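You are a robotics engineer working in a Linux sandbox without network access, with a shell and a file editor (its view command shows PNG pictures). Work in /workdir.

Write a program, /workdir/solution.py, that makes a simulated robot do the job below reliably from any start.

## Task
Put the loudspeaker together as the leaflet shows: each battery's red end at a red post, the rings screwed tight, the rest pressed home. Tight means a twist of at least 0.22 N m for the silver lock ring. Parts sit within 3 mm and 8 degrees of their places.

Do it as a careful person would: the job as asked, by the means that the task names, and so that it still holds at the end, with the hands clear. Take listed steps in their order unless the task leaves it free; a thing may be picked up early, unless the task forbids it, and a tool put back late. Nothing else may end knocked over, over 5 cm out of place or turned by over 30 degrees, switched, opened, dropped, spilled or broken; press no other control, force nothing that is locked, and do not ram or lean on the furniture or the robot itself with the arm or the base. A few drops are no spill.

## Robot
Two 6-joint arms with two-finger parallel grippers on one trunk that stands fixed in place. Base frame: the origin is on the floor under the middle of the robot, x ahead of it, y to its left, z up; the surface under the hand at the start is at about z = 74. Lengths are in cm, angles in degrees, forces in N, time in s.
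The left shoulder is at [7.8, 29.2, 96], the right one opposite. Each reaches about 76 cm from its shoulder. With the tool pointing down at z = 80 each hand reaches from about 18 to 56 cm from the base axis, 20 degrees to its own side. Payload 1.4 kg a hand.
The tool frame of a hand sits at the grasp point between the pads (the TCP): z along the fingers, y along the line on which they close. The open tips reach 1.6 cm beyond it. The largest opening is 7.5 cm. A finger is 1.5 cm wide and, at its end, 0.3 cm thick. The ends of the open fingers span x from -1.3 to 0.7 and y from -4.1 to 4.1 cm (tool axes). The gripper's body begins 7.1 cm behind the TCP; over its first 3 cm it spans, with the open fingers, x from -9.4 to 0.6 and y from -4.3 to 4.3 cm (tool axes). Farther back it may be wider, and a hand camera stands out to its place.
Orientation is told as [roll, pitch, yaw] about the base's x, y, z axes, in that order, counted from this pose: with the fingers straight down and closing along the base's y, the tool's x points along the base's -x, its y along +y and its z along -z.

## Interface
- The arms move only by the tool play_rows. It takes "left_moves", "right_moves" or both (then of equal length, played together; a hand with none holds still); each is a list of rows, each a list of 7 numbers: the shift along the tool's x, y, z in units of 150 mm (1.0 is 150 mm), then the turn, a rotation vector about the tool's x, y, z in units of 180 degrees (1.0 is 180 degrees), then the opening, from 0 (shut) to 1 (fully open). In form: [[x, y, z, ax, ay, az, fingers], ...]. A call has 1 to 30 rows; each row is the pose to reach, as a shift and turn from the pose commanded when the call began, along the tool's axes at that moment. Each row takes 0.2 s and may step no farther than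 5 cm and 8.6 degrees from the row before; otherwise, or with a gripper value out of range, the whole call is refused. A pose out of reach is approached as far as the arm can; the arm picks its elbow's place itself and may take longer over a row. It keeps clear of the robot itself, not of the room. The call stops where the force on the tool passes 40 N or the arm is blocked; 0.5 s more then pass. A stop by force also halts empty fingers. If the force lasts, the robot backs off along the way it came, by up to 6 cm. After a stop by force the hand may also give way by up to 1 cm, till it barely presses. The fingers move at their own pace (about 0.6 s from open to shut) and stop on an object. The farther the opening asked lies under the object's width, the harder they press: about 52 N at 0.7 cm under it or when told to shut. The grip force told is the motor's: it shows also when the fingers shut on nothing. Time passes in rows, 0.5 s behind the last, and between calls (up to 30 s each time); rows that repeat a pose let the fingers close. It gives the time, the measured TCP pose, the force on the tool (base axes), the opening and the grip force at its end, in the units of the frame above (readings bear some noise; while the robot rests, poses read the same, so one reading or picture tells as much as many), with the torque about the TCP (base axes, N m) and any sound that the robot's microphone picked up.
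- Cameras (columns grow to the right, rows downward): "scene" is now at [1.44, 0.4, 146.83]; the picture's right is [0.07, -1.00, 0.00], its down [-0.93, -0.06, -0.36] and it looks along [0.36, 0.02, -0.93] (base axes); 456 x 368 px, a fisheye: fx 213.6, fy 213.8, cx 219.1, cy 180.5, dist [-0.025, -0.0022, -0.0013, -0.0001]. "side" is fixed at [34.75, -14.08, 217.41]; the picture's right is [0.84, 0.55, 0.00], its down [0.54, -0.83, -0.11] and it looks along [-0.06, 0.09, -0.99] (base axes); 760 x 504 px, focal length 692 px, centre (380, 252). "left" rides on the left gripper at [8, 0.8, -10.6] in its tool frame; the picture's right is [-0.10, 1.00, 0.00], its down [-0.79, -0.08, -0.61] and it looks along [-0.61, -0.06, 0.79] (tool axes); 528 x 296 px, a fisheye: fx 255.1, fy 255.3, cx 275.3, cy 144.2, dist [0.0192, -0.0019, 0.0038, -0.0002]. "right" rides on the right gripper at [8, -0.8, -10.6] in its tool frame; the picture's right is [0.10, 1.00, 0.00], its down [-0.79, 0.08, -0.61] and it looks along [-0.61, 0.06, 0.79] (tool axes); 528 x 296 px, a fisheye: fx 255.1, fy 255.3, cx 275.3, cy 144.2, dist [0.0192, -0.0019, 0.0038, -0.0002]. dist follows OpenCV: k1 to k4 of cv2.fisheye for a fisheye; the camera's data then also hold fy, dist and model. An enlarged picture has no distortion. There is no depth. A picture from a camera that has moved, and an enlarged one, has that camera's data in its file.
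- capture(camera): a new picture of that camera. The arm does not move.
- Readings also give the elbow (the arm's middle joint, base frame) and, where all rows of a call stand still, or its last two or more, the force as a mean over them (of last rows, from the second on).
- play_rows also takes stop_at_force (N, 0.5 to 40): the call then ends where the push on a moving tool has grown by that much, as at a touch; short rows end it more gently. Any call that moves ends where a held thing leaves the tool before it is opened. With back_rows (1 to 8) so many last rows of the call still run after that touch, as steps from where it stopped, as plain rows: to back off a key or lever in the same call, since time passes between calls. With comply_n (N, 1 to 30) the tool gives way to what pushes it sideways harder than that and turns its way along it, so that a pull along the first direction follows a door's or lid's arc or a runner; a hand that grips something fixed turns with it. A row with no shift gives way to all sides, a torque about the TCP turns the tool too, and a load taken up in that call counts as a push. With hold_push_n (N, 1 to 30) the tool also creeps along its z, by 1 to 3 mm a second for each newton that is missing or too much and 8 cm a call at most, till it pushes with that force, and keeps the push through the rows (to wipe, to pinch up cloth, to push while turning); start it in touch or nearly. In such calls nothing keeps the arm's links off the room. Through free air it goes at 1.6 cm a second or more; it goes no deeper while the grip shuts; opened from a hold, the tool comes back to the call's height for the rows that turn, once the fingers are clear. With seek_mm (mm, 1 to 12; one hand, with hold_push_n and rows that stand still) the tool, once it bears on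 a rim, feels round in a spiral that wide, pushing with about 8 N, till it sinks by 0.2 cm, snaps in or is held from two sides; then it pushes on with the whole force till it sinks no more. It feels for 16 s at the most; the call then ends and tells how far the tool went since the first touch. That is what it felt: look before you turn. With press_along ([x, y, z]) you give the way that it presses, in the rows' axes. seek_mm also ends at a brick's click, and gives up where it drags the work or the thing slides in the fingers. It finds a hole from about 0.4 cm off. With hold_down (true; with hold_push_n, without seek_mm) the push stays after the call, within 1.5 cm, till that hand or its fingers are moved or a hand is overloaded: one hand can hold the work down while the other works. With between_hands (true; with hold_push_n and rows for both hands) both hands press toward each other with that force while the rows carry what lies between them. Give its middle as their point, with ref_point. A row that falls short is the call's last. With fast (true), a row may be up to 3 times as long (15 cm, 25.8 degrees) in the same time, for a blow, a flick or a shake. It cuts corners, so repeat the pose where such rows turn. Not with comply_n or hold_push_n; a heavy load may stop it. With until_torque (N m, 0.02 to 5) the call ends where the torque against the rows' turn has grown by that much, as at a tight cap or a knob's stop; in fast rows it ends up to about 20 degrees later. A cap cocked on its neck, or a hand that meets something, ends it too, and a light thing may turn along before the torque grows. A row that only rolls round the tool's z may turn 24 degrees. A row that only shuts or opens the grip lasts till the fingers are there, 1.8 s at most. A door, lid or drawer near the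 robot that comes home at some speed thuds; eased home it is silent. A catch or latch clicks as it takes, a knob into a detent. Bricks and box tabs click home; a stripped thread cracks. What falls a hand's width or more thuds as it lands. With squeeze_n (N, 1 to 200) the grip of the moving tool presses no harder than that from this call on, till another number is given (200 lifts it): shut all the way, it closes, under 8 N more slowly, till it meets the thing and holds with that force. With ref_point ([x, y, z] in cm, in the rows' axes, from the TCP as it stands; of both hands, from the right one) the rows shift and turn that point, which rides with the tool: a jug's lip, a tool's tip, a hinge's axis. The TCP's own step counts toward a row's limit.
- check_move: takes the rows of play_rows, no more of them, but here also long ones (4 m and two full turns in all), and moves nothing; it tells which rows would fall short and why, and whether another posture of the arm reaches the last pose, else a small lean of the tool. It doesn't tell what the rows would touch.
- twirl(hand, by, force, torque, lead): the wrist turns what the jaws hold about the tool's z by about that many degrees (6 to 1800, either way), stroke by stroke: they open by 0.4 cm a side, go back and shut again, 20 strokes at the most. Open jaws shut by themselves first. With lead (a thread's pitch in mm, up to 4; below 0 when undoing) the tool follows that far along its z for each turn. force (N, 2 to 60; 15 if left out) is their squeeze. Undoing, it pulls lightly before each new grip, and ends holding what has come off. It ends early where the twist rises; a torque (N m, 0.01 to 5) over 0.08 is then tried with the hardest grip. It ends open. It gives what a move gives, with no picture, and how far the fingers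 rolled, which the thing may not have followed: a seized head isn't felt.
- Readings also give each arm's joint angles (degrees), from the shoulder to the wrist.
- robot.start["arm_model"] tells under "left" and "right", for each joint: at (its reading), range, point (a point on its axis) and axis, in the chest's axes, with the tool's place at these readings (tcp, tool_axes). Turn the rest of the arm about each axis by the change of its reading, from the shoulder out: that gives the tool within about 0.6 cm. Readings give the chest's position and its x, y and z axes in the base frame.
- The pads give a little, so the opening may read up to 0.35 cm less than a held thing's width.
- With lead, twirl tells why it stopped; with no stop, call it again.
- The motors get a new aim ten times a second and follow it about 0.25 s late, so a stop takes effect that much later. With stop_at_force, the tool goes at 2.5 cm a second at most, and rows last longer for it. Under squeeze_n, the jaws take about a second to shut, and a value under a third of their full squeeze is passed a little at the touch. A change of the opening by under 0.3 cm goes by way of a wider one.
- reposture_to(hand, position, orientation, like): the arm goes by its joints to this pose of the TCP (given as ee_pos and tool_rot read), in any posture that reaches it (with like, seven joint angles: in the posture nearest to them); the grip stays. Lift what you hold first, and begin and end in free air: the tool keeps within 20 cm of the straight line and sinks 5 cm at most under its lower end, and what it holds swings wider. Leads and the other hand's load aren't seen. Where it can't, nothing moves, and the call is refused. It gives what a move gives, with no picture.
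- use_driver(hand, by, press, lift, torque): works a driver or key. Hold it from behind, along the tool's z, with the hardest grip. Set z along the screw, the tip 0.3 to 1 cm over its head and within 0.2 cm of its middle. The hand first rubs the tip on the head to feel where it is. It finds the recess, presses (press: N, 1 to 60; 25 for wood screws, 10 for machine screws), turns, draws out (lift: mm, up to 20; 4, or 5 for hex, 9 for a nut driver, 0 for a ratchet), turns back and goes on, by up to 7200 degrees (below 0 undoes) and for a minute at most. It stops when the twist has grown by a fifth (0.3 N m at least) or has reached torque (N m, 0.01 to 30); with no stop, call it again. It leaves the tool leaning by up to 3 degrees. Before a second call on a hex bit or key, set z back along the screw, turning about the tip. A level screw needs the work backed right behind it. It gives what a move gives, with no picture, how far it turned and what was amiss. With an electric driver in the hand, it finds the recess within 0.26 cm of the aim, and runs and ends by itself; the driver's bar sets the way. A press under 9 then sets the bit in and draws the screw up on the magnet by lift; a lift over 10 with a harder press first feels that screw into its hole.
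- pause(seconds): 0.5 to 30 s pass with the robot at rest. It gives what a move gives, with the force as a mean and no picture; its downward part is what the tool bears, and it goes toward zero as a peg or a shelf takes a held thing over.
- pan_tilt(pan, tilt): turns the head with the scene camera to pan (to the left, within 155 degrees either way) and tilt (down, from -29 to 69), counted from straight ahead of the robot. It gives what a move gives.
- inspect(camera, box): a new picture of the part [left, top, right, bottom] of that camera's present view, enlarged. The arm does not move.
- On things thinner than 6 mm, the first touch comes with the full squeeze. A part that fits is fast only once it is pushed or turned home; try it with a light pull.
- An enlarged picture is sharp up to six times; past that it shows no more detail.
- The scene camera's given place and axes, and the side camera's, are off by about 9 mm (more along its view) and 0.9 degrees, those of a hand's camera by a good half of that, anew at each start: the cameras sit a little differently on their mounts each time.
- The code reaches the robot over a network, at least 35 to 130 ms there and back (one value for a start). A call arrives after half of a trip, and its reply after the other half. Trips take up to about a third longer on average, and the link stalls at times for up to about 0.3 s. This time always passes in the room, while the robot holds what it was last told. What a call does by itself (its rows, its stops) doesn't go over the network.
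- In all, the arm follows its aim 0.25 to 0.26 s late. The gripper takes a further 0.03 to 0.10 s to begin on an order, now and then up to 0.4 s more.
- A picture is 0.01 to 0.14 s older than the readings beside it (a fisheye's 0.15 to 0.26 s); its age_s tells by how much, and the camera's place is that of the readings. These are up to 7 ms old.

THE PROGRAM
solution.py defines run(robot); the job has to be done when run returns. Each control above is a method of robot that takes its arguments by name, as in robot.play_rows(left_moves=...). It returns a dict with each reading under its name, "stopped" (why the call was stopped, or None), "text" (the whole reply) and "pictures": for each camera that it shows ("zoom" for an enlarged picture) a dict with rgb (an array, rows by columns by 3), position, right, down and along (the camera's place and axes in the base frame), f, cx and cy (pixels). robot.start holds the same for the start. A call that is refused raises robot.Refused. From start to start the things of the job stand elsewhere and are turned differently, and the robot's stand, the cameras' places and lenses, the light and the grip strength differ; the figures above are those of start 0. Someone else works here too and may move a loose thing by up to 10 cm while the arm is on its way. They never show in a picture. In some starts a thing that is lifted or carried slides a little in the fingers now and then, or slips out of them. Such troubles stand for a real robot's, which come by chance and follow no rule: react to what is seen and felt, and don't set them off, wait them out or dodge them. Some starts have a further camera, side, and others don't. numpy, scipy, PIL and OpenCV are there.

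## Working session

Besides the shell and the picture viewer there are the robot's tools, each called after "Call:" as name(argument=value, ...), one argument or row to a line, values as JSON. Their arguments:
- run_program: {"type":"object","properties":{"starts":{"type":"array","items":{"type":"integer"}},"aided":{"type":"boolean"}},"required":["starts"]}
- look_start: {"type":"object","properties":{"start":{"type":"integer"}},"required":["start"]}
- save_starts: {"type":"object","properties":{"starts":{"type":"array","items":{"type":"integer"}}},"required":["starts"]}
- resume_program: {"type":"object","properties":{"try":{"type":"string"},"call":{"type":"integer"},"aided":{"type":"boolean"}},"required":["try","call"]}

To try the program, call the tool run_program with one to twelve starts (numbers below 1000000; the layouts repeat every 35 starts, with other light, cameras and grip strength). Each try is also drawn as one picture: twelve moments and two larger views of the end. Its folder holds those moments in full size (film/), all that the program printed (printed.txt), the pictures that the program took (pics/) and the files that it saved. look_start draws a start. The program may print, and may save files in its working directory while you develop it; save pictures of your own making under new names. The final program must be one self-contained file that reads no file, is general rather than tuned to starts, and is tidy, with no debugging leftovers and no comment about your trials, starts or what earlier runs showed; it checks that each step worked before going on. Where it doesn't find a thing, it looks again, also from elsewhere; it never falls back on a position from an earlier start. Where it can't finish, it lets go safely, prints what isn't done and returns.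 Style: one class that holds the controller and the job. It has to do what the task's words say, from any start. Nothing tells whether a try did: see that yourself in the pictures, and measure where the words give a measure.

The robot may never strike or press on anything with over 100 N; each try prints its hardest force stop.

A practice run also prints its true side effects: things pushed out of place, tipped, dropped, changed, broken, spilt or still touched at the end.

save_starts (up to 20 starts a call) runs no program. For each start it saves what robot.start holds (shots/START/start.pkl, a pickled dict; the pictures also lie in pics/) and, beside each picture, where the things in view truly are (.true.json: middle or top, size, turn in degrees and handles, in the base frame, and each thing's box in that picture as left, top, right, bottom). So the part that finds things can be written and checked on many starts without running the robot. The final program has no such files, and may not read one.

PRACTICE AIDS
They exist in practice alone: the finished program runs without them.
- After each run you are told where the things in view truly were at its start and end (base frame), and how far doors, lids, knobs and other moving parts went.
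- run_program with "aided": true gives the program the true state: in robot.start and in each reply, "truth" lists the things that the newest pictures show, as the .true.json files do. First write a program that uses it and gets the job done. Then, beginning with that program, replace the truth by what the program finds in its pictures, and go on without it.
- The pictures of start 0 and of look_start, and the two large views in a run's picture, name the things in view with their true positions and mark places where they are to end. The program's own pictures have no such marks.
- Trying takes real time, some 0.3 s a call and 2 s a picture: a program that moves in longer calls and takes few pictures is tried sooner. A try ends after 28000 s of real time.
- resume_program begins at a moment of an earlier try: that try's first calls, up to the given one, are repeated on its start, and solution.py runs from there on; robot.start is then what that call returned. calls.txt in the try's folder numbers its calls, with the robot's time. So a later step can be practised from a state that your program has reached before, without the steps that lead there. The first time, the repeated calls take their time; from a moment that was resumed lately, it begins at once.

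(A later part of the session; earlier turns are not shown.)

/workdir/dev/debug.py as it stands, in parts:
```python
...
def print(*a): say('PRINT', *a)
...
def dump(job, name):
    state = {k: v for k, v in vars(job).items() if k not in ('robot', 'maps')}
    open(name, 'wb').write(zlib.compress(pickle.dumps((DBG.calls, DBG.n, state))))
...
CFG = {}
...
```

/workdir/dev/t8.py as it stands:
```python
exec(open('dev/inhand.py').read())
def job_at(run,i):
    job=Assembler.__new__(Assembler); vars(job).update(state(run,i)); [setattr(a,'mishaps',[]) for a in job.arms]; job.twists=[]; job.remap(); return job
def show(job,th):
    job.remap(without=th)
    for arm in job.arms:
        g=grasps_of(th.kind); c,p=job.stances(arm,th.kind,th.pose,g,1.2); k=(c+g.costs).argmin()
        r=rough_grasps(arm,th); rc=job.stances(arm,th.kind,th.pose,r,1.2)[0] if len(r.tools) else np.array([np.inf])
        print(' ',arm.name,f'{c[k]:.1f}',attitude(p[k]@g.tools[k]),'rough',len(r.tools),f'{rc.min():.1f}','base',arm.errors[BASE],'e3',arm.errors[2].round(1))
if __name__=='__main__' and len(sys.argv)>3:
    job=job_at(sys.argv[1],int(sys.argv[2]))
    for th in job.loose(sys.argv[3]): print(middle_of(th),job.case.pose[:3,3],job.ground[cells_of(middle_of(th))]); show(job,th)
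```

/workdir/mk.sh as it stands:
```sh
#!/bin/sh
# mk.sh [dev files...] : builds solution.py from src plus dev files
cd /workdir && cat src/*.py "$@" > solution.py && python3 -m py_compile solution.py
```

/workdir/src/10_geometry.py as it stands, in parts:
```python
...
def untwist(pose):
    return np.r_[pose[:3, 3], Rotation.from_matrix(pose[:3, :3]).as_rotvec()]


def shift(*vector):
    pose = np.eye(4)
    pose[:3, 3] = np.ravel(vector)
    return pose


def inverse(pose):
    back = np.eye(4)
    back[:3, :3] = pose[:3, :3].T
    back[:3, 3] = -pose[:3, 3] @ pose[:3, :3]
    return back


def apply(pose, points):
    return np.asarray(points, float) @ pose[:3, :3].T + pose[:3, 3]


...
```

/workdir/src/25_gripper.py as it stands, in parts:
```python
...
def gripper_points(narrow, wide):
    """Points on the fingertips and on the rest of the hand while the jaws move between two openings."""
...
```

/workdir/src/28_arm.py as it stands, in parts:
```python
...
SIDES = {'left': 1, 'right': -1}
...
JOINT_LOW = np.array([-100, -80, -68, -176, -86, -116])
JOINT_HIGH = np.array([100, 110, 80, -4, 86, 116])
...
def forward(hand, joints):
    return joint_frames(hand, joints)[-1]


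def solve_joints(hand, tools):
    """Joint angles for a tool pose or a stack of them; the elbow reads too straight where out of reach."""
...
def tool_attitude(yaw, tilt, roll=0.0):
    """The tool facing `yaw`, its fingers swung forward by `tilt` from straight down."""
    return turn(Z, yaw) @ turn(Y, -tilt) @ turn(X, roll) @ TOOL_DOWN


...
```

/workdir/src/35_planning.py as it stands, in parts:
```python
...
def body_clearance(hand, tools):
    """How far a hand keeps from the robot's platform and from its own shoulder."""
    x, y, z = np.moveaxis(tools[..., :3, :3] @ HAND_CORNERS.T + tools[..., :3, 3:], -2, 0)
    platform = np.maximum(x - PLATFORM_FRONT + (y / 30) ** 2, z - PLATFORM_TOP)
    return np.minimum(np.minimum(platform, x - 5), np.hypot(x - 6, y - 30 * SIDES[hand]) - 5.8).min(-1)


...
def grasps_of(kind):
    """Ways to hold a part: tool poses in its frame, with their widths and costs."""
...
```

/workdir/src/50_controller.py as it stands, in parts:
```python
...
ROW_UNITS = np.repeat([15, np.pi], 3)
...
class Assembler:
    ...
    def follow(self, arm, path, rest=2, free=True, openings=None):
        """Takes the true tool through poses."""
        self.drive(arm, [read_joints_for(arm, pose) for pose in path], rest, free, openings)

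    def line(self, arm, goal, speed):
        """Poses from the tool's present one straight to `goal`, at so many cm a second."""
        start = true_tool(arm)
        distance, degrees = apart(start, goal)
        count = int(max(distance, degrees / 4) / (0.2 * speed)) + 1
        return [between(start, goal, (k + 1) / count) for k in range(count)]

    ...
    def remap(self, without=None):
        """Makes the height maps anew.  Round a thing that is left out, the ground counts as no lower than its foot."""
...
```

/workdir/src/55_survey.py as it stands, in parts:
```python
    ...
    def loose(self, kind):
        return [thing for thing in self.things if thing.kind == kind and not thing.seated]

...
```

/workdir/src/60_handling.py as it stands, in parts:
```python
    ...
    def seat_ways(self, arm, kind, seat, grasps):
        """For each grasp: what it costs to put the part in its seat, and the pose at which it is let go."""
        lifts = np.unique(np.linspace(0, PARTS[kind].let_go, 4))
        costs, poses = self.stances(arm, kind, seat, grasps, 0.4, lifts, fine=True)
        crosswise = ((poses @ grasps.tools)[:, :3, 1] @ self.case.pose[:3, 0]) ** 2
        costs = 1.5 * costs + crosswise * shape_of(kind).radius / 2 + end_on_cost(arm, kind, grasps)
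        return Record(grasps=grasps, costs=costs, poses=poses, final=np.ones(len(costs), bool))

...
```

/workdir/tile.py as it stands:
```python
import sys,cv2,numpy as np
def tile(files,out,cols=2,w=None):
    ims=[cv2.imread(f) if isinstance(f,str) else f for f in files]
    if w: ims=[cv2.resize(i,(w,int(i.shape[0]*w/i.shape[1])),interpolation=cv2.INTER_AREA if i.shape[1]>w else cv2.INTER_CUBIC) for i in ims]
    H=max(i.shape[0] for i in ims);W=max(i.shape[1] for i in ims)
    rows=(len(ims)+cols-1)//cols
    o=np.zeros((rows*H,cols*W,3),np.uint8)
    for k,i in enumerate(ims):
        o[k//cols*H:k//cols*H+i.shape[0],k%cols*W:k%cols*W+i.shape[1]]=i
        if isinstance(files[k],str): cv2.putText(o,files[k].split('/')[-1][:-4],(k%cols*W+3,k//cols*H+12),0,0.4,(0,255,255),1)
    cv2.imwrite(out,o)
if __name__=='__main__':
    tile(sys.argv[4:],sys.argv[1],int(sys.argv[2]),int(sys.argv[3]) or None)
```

View /workdir/v.png

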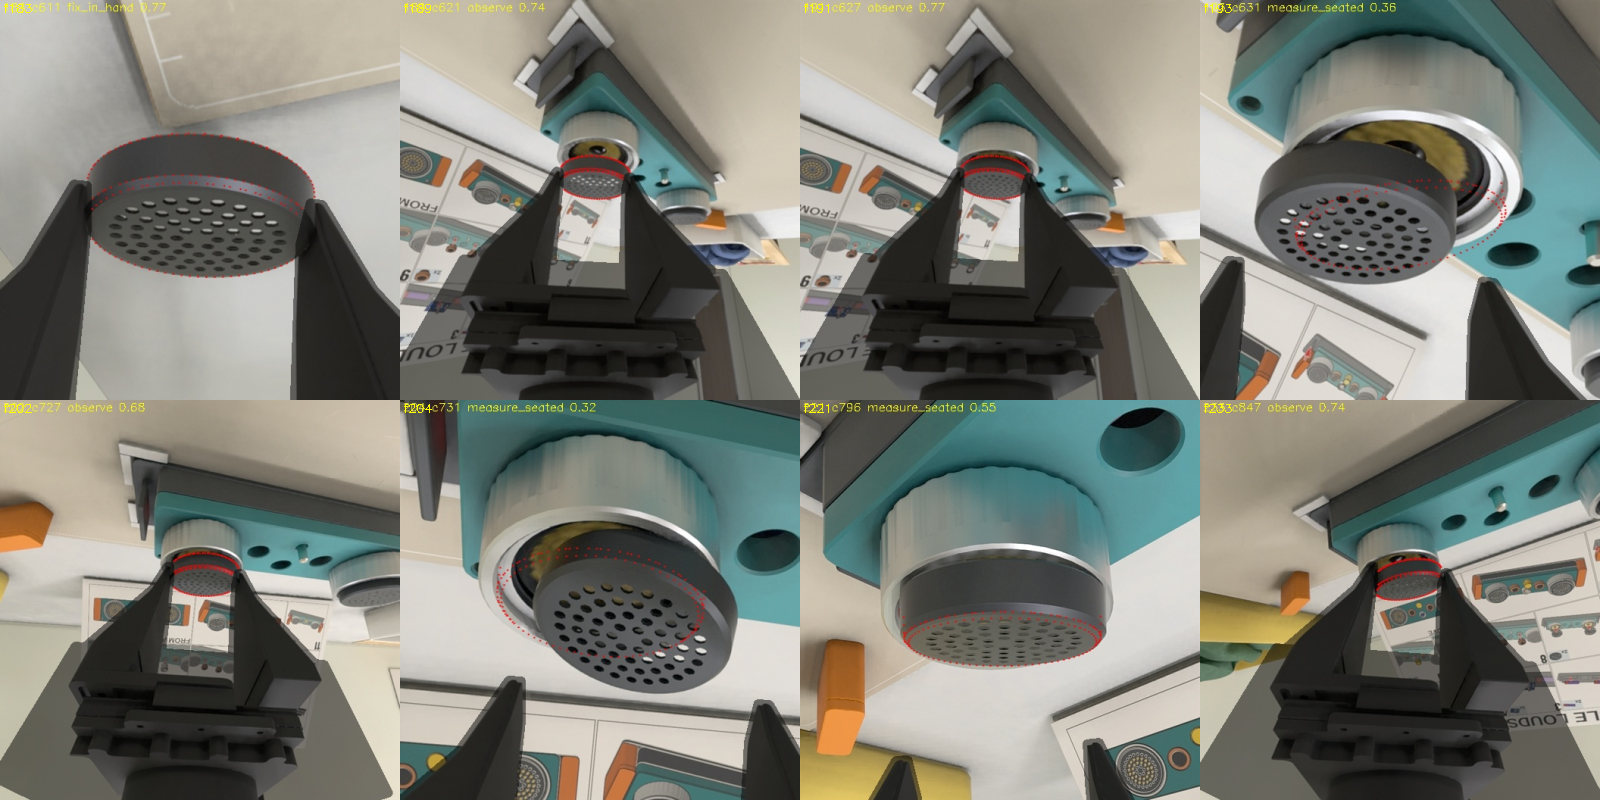

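```bash
cd /workdir; for r in 36 39 43 49 48 44; do grep "fix_in_hand.* grille" runs/021_start$r/log.txt | head -2 | while read l; do n=$(echo "$l" | sed 's/.*#\([0-9]*\).*/\1/'); echo runs/021_start$r/f$n.jpg; done; done > /tmp/l.txt; cat /tmp/l.txt | tr '\n' ' '; python3 tile.py v.png 6 260 $(cat /tmp/l.txt); grep -h "\] pick .* w 4.7 " runs/021_start{36,39,43,49,48,44}/log.txt | awk '{n=substr($1,2)+0} n>450 && n<680' | cut -c1-150
```

```text
runs/021_start36/f154.jpg runs/021_start36/f172.jpg runs/021_start39/f165.jpg runs/021_start39/f183.jpg runs/021_start43/f12.jpg runs/021_start43/f139.jpg runs/021_start49/f139.jpg runs/021_start49/f155.jpg runs/021_start48/f139.jpg runs/021_start48/f157.jpg runs/021_start44/f143.jpg runs/021_start44/f159.jpg [600 1170s] pick left cost 11.6 w 4.7 final from [-16.5 17.6 0.5] tilt 1 pick lean 25 roll -0 yaw -82 place lean 24 roll 0 yaw -20
[645 1238s] pick right cost 14.5 w 4.7 final from [-22.2 -15.4 0.2] tilt 24 pick lean 13 roll -18 yaw 133 place lean 30 roll 0 yaw 10
[564 1083s] pick left cost 13.1 w 4.7 final from [-25.8 31.6 -0.6] tilt 0 pick lean 30 roll -0 yaw -78 place lean 30 roll 0 yaw -29
[611 1162s] pick right cost 11.6 w 4.7 final from [-21.3 -30.4 -0.2] tilt 17 pick lean 13 roll 3 yaw -108 place lean 30 roll 0 yaw 21
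[532 1010s] pick left cost 11.5 w 4.7 final from [-15.6 29.1 0.4] tilt 0 pick lean 24 roll 0 yaw -67 place lean 24 roll 0 yaw -20
[576 1073s] pick right cost 13.9 w 4.7 final from [-20.4 -35.7 -0.6] tilt 0 pick lean 30 roll -0 yaw 72 place lean 30 roll 0 yaw 30
[481 972s] pick left cost 13.0 w 4.7 final from [-25.1 16.2 -0.6] tilt 1 pick lean 31 roll -0 yaw -101 place lean 30 roll 0 yaw -20
[527 1047s] pick right cost 11.4 w 4.7 final from [1.2 -18.2 0.5] tilt 0 pick lean 24 roll 0 yaw 58 place lean 24 roll 0 yaw 10
[494 916s] pick left cost 12.6 w 4.7 final from [-24.3 3.4 -0.6] tilt 0 pick lean 24 roll -0 yaw 20 place lean 24 roll 0 yaw -20
[541 995s] pick left cost 16.9 w 4.7 final from [-18. -32.7 -0.4] tilt 1 pick lean 43 roll -0 yaw -59 place lean 42 roll 0 yaw -20
[483 989s] pick left cost 8.3 w 4.7 final from [-11.8 18. 0.5] tilt 0 pick lean 6 roll 0 yaw 78 place lean 6 roll 0 yaw -120
[534 1079s] pick right cost 12.6 w 4.7 final from [-18.8 -28.5 0.3] tilt 0 pick lean 24 roll -0 yaw 98 place lean 24 roll 0 yaw 10[ WARN:0@0.010] global loadsave.cpp:275 findDecoder imread_('runs/021_start43/f12.jpg'): can't open/read file: check file path/integrity
Traceback (most recent call last):
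  File "/workdir/tile.py", line 13, in <module>
    tile(sys.argv[4:],sys.argv[1],int(sys.argv[2]),int(sys.argv[3]) or None)
    ~~~~^^^^^^^^^^^^^^^^^^^^^^^^^^^^^^^^^^^^^^^^^^^^^^^^^^^^^^^^^^^^^^^^^^^^
  File "/workdir/tile.py", line 4, in tile
    if w: ims=[cv2.resize(i,(w,int(i.shape[0]*w/i.shape[1])),interpolation=cv2.INTER_AREA if i.shape[1]>w else cv2.INTER_CUBIC) for i in ims]
                                   ^^^^^^^
AttributeError: 'NoneType' object has no attribute 'shape'
```

View /workdir/v.png

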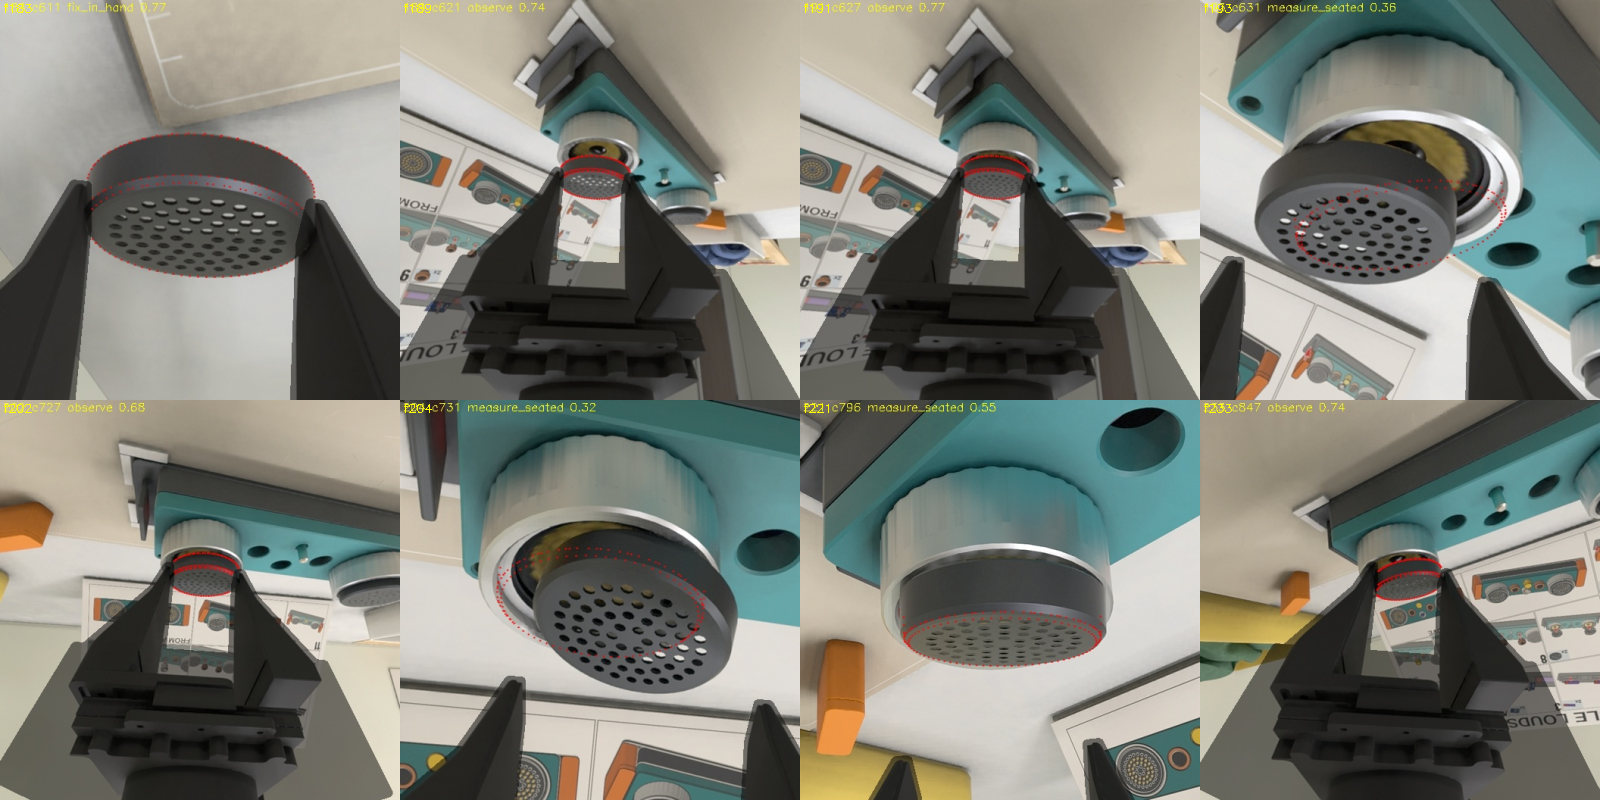

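```bash
cd /workdir; export OMP_NUM_THREADS=1 OPENBLAS_NUM_THREADS=1; cat > dev/t22.py <<'EOF'
exec(open('dev/t8.py').read().split("if __name__")[0])
import re
job=job_at('021_start39',9); seat=job.steps[9][1]; th=job.loose('grille')[0]
job.remap(without=th); g=grasps_of('grille'); arm=job.arms[1]
w=job.seat_ways(arm,'grille',seat,g); tips=gripper_points(4.7,4.7)[0]
low=np.array([apply(T,tips)[:,2].min() for T in g.tools]); lean=np.degrees(np.arcsin(-g.tools[:,2,0]))
for k in np.flatnonzero((abs(lean-30)<1)&(g.tools[:,2,2]<0)): print(f'tip {low[k]:.2f} grasp {g.costs[k]:.1f} seat {w.costs[k]:.1f}')
for d in sorted(glob.glob('runs/021_*')):
    L=open(d+'/log.txt').read().split('\n')
    for i,l in enumerate(L):
        if 'fix_in_hand' in l and ' grille ' in l and 'pick' in L[i+1] and 'final' in L[i+1]:
            s=[x for x in L[i-3:i] if 'settle' in x][-1]
            print(d[-2:],l.split()[0],'settle',s.split('err')[1],'change',l.split('change')[1],'tilt',L[i+1].split('tilt')[1].split()[0])
EOF
python3 dev/t22.py | sed 's/\([ []-*\)0\./\1./g'
```

```text
tip .41 grasp 3.6 seat 8.3
tip .26 grasp 2.3 seat 8.2
tip .11 grasp 1.6 seat inf
tip -.09 grasp 1.1 seat inf
tip -.39 grasp 1.0 seat inf
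tip -.79 grasp 1.0 seat inf
36 [600 settle  [.09 .04 -.04 -.01 -.34 -.1] change  [-.11 .02 -.2 -.33 -.23 .26] tilt 1
36 [645 settle  [-.04 .04 -.02 .04 -.34 -.] change  [-.2 -.01 -.11 .63 .52 -3.42] tilt 24
36 [752 settle  [-.02 -.1 .06 .58 .59 .09] change  [.23 .02 -.27 4.66 1.23 -8.46] tilt 14
36 [835 settle  [-.02 -.11 -.1 -.03 -.25 -.07] change  [-.58 .01 -.06 7.15 -3.59 -13.] tilt 14
36 [973 settle  [.07 -.02 .07 -.88 -.81 .01] change  [-.15 -.03 -.04 .32 -.53 -.14] tilt 0
39 [564 settle  [-.05 .08 -.07 .32 .01 -.31] change  [-. -.01 -.1 .15 -.01 .73] tilt 0
39 [611 settle  [-.01 -.12 -.05 -.03 .13 -.2] change  [-.13 .01 -.06 -.86 . .87] tilt 17
40 [479 settle  [.01 .01 -.05 .19 -.01 -.07] change  [-.05 -.01 -.06 .46 -.09 -.3] tilt 1
40 [522 settle  [.02 .05 .01 .27 -.1 -.08] change  [.09 -. -.13 .82 .18 .32] tilt 0
42 [755 settle  [-.06 -.02 -.05 -.32 .07 .19] change  [.06 -.02 -.1 .07 -1.39 .32] tilt 21
43 [532 settle  [.02 .08 -.01 .89 -.01 -.08] change  [-.04 . -.09 -.37 .08 -.57] tilt 0
43 [576 settle  [-.07 -.07 -.01 .43 .2 -.17] change  [.02 . -.07 .38 .23 .58] tilt 0
44 [483 settle  [-.08 -.04 -.06 -.08 .08 .15] change  [.02 . -.17 -.09 -.03 -2.5] tilt 0
44 [534 settle  [-.08 -.08 -.07 -.11 .3 -.03] change  [.03 .01 -.04 -1.12 .15 -2.12] tilt 0
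48 [494 settle  [.03 .05 .04 .36 -.33 .03] change  [-.08 .01 -.17 -.64 -.83 -2.1] tilt 0
48 [541 settle  [.08 .02 .02 -.24 .22 -.01] change  [-.09 -.01 -.14 .45 -.1 .21] tilt 1
49 [481 settle  [.1 -.04 .02 -.45 -.14 .43] change  [-.03 .01 -.07 -.12 -. -.33] tilt 1
49 [527 settle  [-.02 .05 -. .1 -.01 .01] change  [-.08 .01 -.14 -.07 -.05 .53] tilt 0
51 [492 settle  [.07 -.04 .07 -.07 -.12 .09] change  [-.05 -. -.12 .17 -.04 -.48] tilt 0
51 [546 settle  [.03 -.06 .03 .1 -1.31 -.22] change  [.11 -.02 -.1 -.89 .78 .54] tilt 17
51 [750 settle  [-.1 -.06 -.01 -.15 .41 .1] change  [-.06 .01 -.33 -.33 -.85 -.72] tilt 1
```

```bash
cd /workdir
cat > dev/cfg_body.py <<'EOF'
def body_main(job):
    rng = np.random.default_rng(int(abs(job.arms[0].joints).sum() * 1000))
    out = []
    for arm in job.arms:
        side = SIDES[arm.name]
        job.follow(arm, job.line(arm, shift(30, 44 * side, 97) @ tool_attitude(30 * side, 0), 15))
    for arm in job.arms:
        side = SIDES[arm.name]
        job.follow(arm, job.line(arm, shift(36, 15 * side, 90) @ tool_attitude(0, 0), 15))
        t0 = time.time()
        while time.time() - t0 < 80:
            y, z = side * rng.uniform(-28, 42), rng.uniform(75.5, 82)
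            A = tool_attitude(rng.uniform(-180, 180), rng.uniform(-40, 50), rng.uniform(-30, 30))
            T = np.array([shift(x, y, z) @ A for x in np.arange(40, 8, -.25)])
            c = body_clearance(arm.name, T); k = np.argmax(c < 6)
            T = T[k:k + 28]
            q = solve_joints(arm.name, T)
            if len(T) < 28 or c[0] < 6 or np.minimum(q - JOINT_LOW, JOINT_HIGH - q).min() < 2: continue
            rows = [[*(untwist(inverse(arm.command) @ p) / ROW_UNITS).tolist(), 1.0] for p in [forward(arm.name, (q[0] + arm.joints) / 2), *T]]
            if len(out) % 3 == 0:
                for r in rows: r[6] = .3
            try: text = job.robot.r.check_move(**{arm.name + '_moves': rows})['text']
            except job.robot.Refused as e: text = 'REFUSED ' + str(e)
            out.append((arm.name, T, rows[0][6], text))
        job.follow(arm, job.line(arm, shift(30, 44 * side, 97) @ tool_attitude(30 * side, 0), 15))
    pickle.dump(out, open('body.pkl', 'wb'))
CFG.update(main=body_main, limit=400)
EOF
./mk.sh dev/debug.py dev/cfg_body.py
```

```text
(no output)
```

Call:
run_program(
  starts=[7,12,4],
  aided=true,
)

```text
start 7: the program ran to its end; ended at 52 s after 590 calls; force stops 0; side effects: none; picture: runs/022_start7/film.png
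truly, at the start (base frame, cm): blue circuit board middle [24.4, 0.2, 77.9], turned -90.0 degrees; woofer middle [28.8, 35.1, 75.3], turned -29.0 degrees; woofer middle [53.1, -14.6, 75.7], turned 68.0 degrees; purple battery middle [24.5, 13.8, 76.0], turned 151.0 degrees; purple battery middle [24.4, -8.3, 76.0], turned -90.0 degrees; teal baffle middle [32.7, 0.2, 76.1], turned -90.0 degrees; silver lock ring middle [35.7, 26.2, 76.0], turned -90.0 degrees; round grille middle [19.9, 24.0, 75.3], turned -120.0 degrees; copper tweeter middle [27.9, 22.9, 76.0], turned 6.0 degrees; orange bumper middle [49.2, -7.2, 76.7], turned 36.0 degrees; silver lock ring middle [33.0, -28.0, 76.0], turned -123.0 degrees; round grille middle [19.8, -20.4, 75.3], turned 135.0 degrees; copper tweeter middle [28.1, -14.4, 76.0], turned 38.0 degrees; orange bumper middle [23.1, -28.3, 76.7], turned 110.0 degrees; white bass tube middle [41.9, 20.0, 76.2], turned -45.0 degrees; yellow knob middle [37.1, -14.7, 75.8], turned -162.0 degrees
truly, at the end (base frame, cm): blue circuit board middle [24.4, 0.2, 77.9], turned -90.0 degrees; woofer middle [28.8, 35.1, 75.3], turned -29.0 degrees; woofer middle [53.1, -14.6, 75.7], turned 68.0 degrees; purple battery middle [24.5, 13.8, 76.0], turned 151.0 degrees; purple battery middle [24.4, -8.3, 76.0], turned -90.0 degrees; teal baffle middle [32.7, 0.2, 76.1], turned -90.0 degrees; silver lock ring middle [35.7, 26.2, 76.0], turned -90.0 degrees; round grille middle [19.9, 24.0, 75.3], turned -120.0 degrees; copper tweeter middle [27.9, 22.9, 76.0], turned 6.0 degrees; orange bumper middle [49.2, -7.2, 76.7], turned 36.0 degrees; silver lock ring middle [33.0, -28.0, 76.0], turned -123.0 degrees; round grille middle [19.8, -20.4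, 75.3], turned 135.0 degrees; copper tweeter middle [28.1, -14.4, 76.0], turned 38.0 degrees; orange bumper middle [23.1, -28.3, 76.7], turned 110.0 degrees; white bass tube middle [41.9, 20.0, 76.2], turned -45.0 degrees; yellow knob middle [37.1, -14.7, 75.8], turned -162.0 degrees

start 12: the program ran to its end; ended at 62 s after 532 calls; force stops 0; side effects: none; picture: runs/022_start12/film.png
truly, at the start (base frame, cm): blue circuit board middle [29.4, 5.2, 77.9], turned -90.0 degrees; woofer middle [23.6, 22.7, 75.3], turned 138.0 degrees; woofer middle [54.4, 3.6, 76.4], turned 167.0 degrees; purple battery middle [23.2, 12.6, 74.9], turned -76.0 degrees; purple battery middle [21.8, -3.4, 74.9], turned -143.0 degrees; teal baffle middle [37.7, 5.2, 76.1], turned -90.0 degrees; silver lock ring middle [39.6, 32.8, 76.0], turned -143.0 degrees; round grille middle [25.1, 31.9, 75.4], turned -164.0 degrees; copper tweeter middle [29.1, 39.2, 74.9], turned -24.0 degrees; orange bumper middle [52.2, 28.0, 76.7], turned 39.0 degrees; silver lock ring middle [33.4, -22.6, 76.0], turned 9.0 degrees; round grille middle [24.9, -18.5, 75.3], turned -130.0 degrees; copper tweeter middle [26.3, -24.6, 76.0], turned -100.0 degrees; orange bumper middle [38.4, -9.5, 76.7], turned -16.0 degrees; white bass tube middle [57.4, 20.3, 74.9], turned -90.0 degrees; yellow knob middle [57.2, -9.3, 74.7], turned -47.0 degrees
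truly, at the end (base frame, cm): blue circuit board middle [29.4, 5.2, 77.9], turned -90.0 degrees; woofer middle [23.6, 22.7, 75.3], turned 138.0 degrees; woofer middle [54.4, 3.6, 76.4], turned 167.0 degrees; purple battery middle [23.2, 12.6, 74.9], turned -76.0 degrees; purple battery middle [21.8, -3.4, 74.9], turned -143.0 degrees; teal baffle middle [37.7, 5.2, 76.1], turned -90.0 degrees; silver lock ring middle [39.6, 32.8, 76.0], turned -143.0 degrees; round grille middle [25.1, 31.9, 75.4], turned -164.0 degrees; copper tweeter middle [29.1, 39.2, 74.9], turned -24.0 degrees; orange bumper middle [52.2, 28.0, 76.7], turned 39.0 degrees; silver lock ring middle [33.4, -22.6, 76.0], turned 9.0 degrees; round grille middle [24.9, -18.5, 75.3], turned -130.0 degrees; copper tweeter middle [26.3, -24.6, 76.0], turned -100.0 degrees; orange bumper middle [38.4, -9.5, 76.7], turned -16.0 degrees; white bass tube middle [57.4, 20.3, 74.9], turned -90.0 degrees; yellow knob middle [57.2, -9.3, 74.7], turned -47.0 degrees

start 4: the program ran to its end; ended at 49 s after 582 calls; force stops 0; side effects: none; picture: runs/022_start4/film.png
truly, at the start (base frame, cm): blue circuit board middle [39.4, 0.2, 77.9], turned -90.0 degrees; woofer middle [45.6, 17.7, 76.4], turned 134.0 degrees; woofer middle [66.8, -24.8, 75.3], turned 97.0 degrees; purple battery middle [31.2, 17.0, 74.9], turned 90.0 degrees; purple battery middle [39.4, -8.3, 76.0], turned -90.0 degrees; teal baffle middle [47.7, 0.2, 76.1], turned -90.0 degrees; silver lock ring middle [50.7, 26.2, 76.0], turned -90.0 degrees; round grille middle [31.4, 31.6, 74.5], turned -103.0 degrees; copper tweeter middle [43.4, 34.0, 74.9], turned -44.0 degrees; orange bumper middle [59.2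, 24.9, 76.7], turned -150.0 degrees; silver lock ring middle [50.7, -25.8, 76.0], turned -90.0 degrees; round grille middle [36.7, -30.0, 75.2], turned 168.0 degrees; copper tweeter middle [56.6, -24.9, 76.0], turned 179.0 degrees; orange bumper middle [66.4, -13.1, 76.3], turned -117.0 degrees; white bass tube middle [37.3, 7.7, 76.2], turned 51.0 degrees; yellow knob middle [31.4, -8.8, 74.7], turned -30.0 degrees
truly, at the end (base frame, cm): blue circuit board middle [39.4, 0.2, 77.9], turned -90.0 degrees; woofer middle [45.6, 17.7, 76.4], turned 134.0 degrees; woofer middle [66.8, -24.8, 75.3], turned 97.0 degrees; purple battery middle [31.2, 17.0, 74.9], turned 90.0 degrees; purple battery middle [39.4, -8.3, 76.0], turned -90.0 degrees; teal baffle middle [47.7, 0.2, 76.1], turned -90.0 degrees; silver lock ring middle [50.7, 26.2, 76.0], turned -90.0 degrees; round grille middle [31.4, 31.6, 74.5], turned -103.0 degrees; copper tweeter middle [43.4, 34.0, 74.9], turned -44.0 degrees; orange bumper middle [59.2, 24.9, 76.7], turned -150.0 degrees; silver lock ring middle [50.7, -25.8, 76.0], turned -90.0 degrees; round grille middle [36.7, -30.0, 75.2], turned 168.0 degrees; copper tweeter middle [56.6, -24.9, 76.0], turned 179.0 degrees; orange bumper middle [66.4, -13.1, 76.3], turned -117.0 degrees; white bass tube middle [37.3, 7.7, 76.2], turned 51.0 degrees; yellow knob middle [31.4, -8.8, 74.7], turned -30.0 degrees
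```

```bash
cd /workdir && ls && cat mk.sh && wc -l src/*
```

```text
__pycache__
dev
dumptruth.py
kin0.py
mk.sh
pics
runs
shots
solution.py
src
start0
tile.py
v.png
v2.png
#!/bin/sh
# mk.sh [dev files...] : builds solution.py from src plus dev files
cd /workdir && cat src/*.py "$@" > solution.py && python3 -m py_compile solution.py
   266 src/10_geometry.py
   210 src/20_vision.py
    88 src/25_gripper.py
   148 src/28_arm.py
   134 src/30_parts.py
   243 src/35_planning.py
   285 src/40_survey.py
   440 src/50_controller.py
   166 src/55_survey.py
   452 src/60_handling.py
   172 src/70_job.py
  2604 total
```

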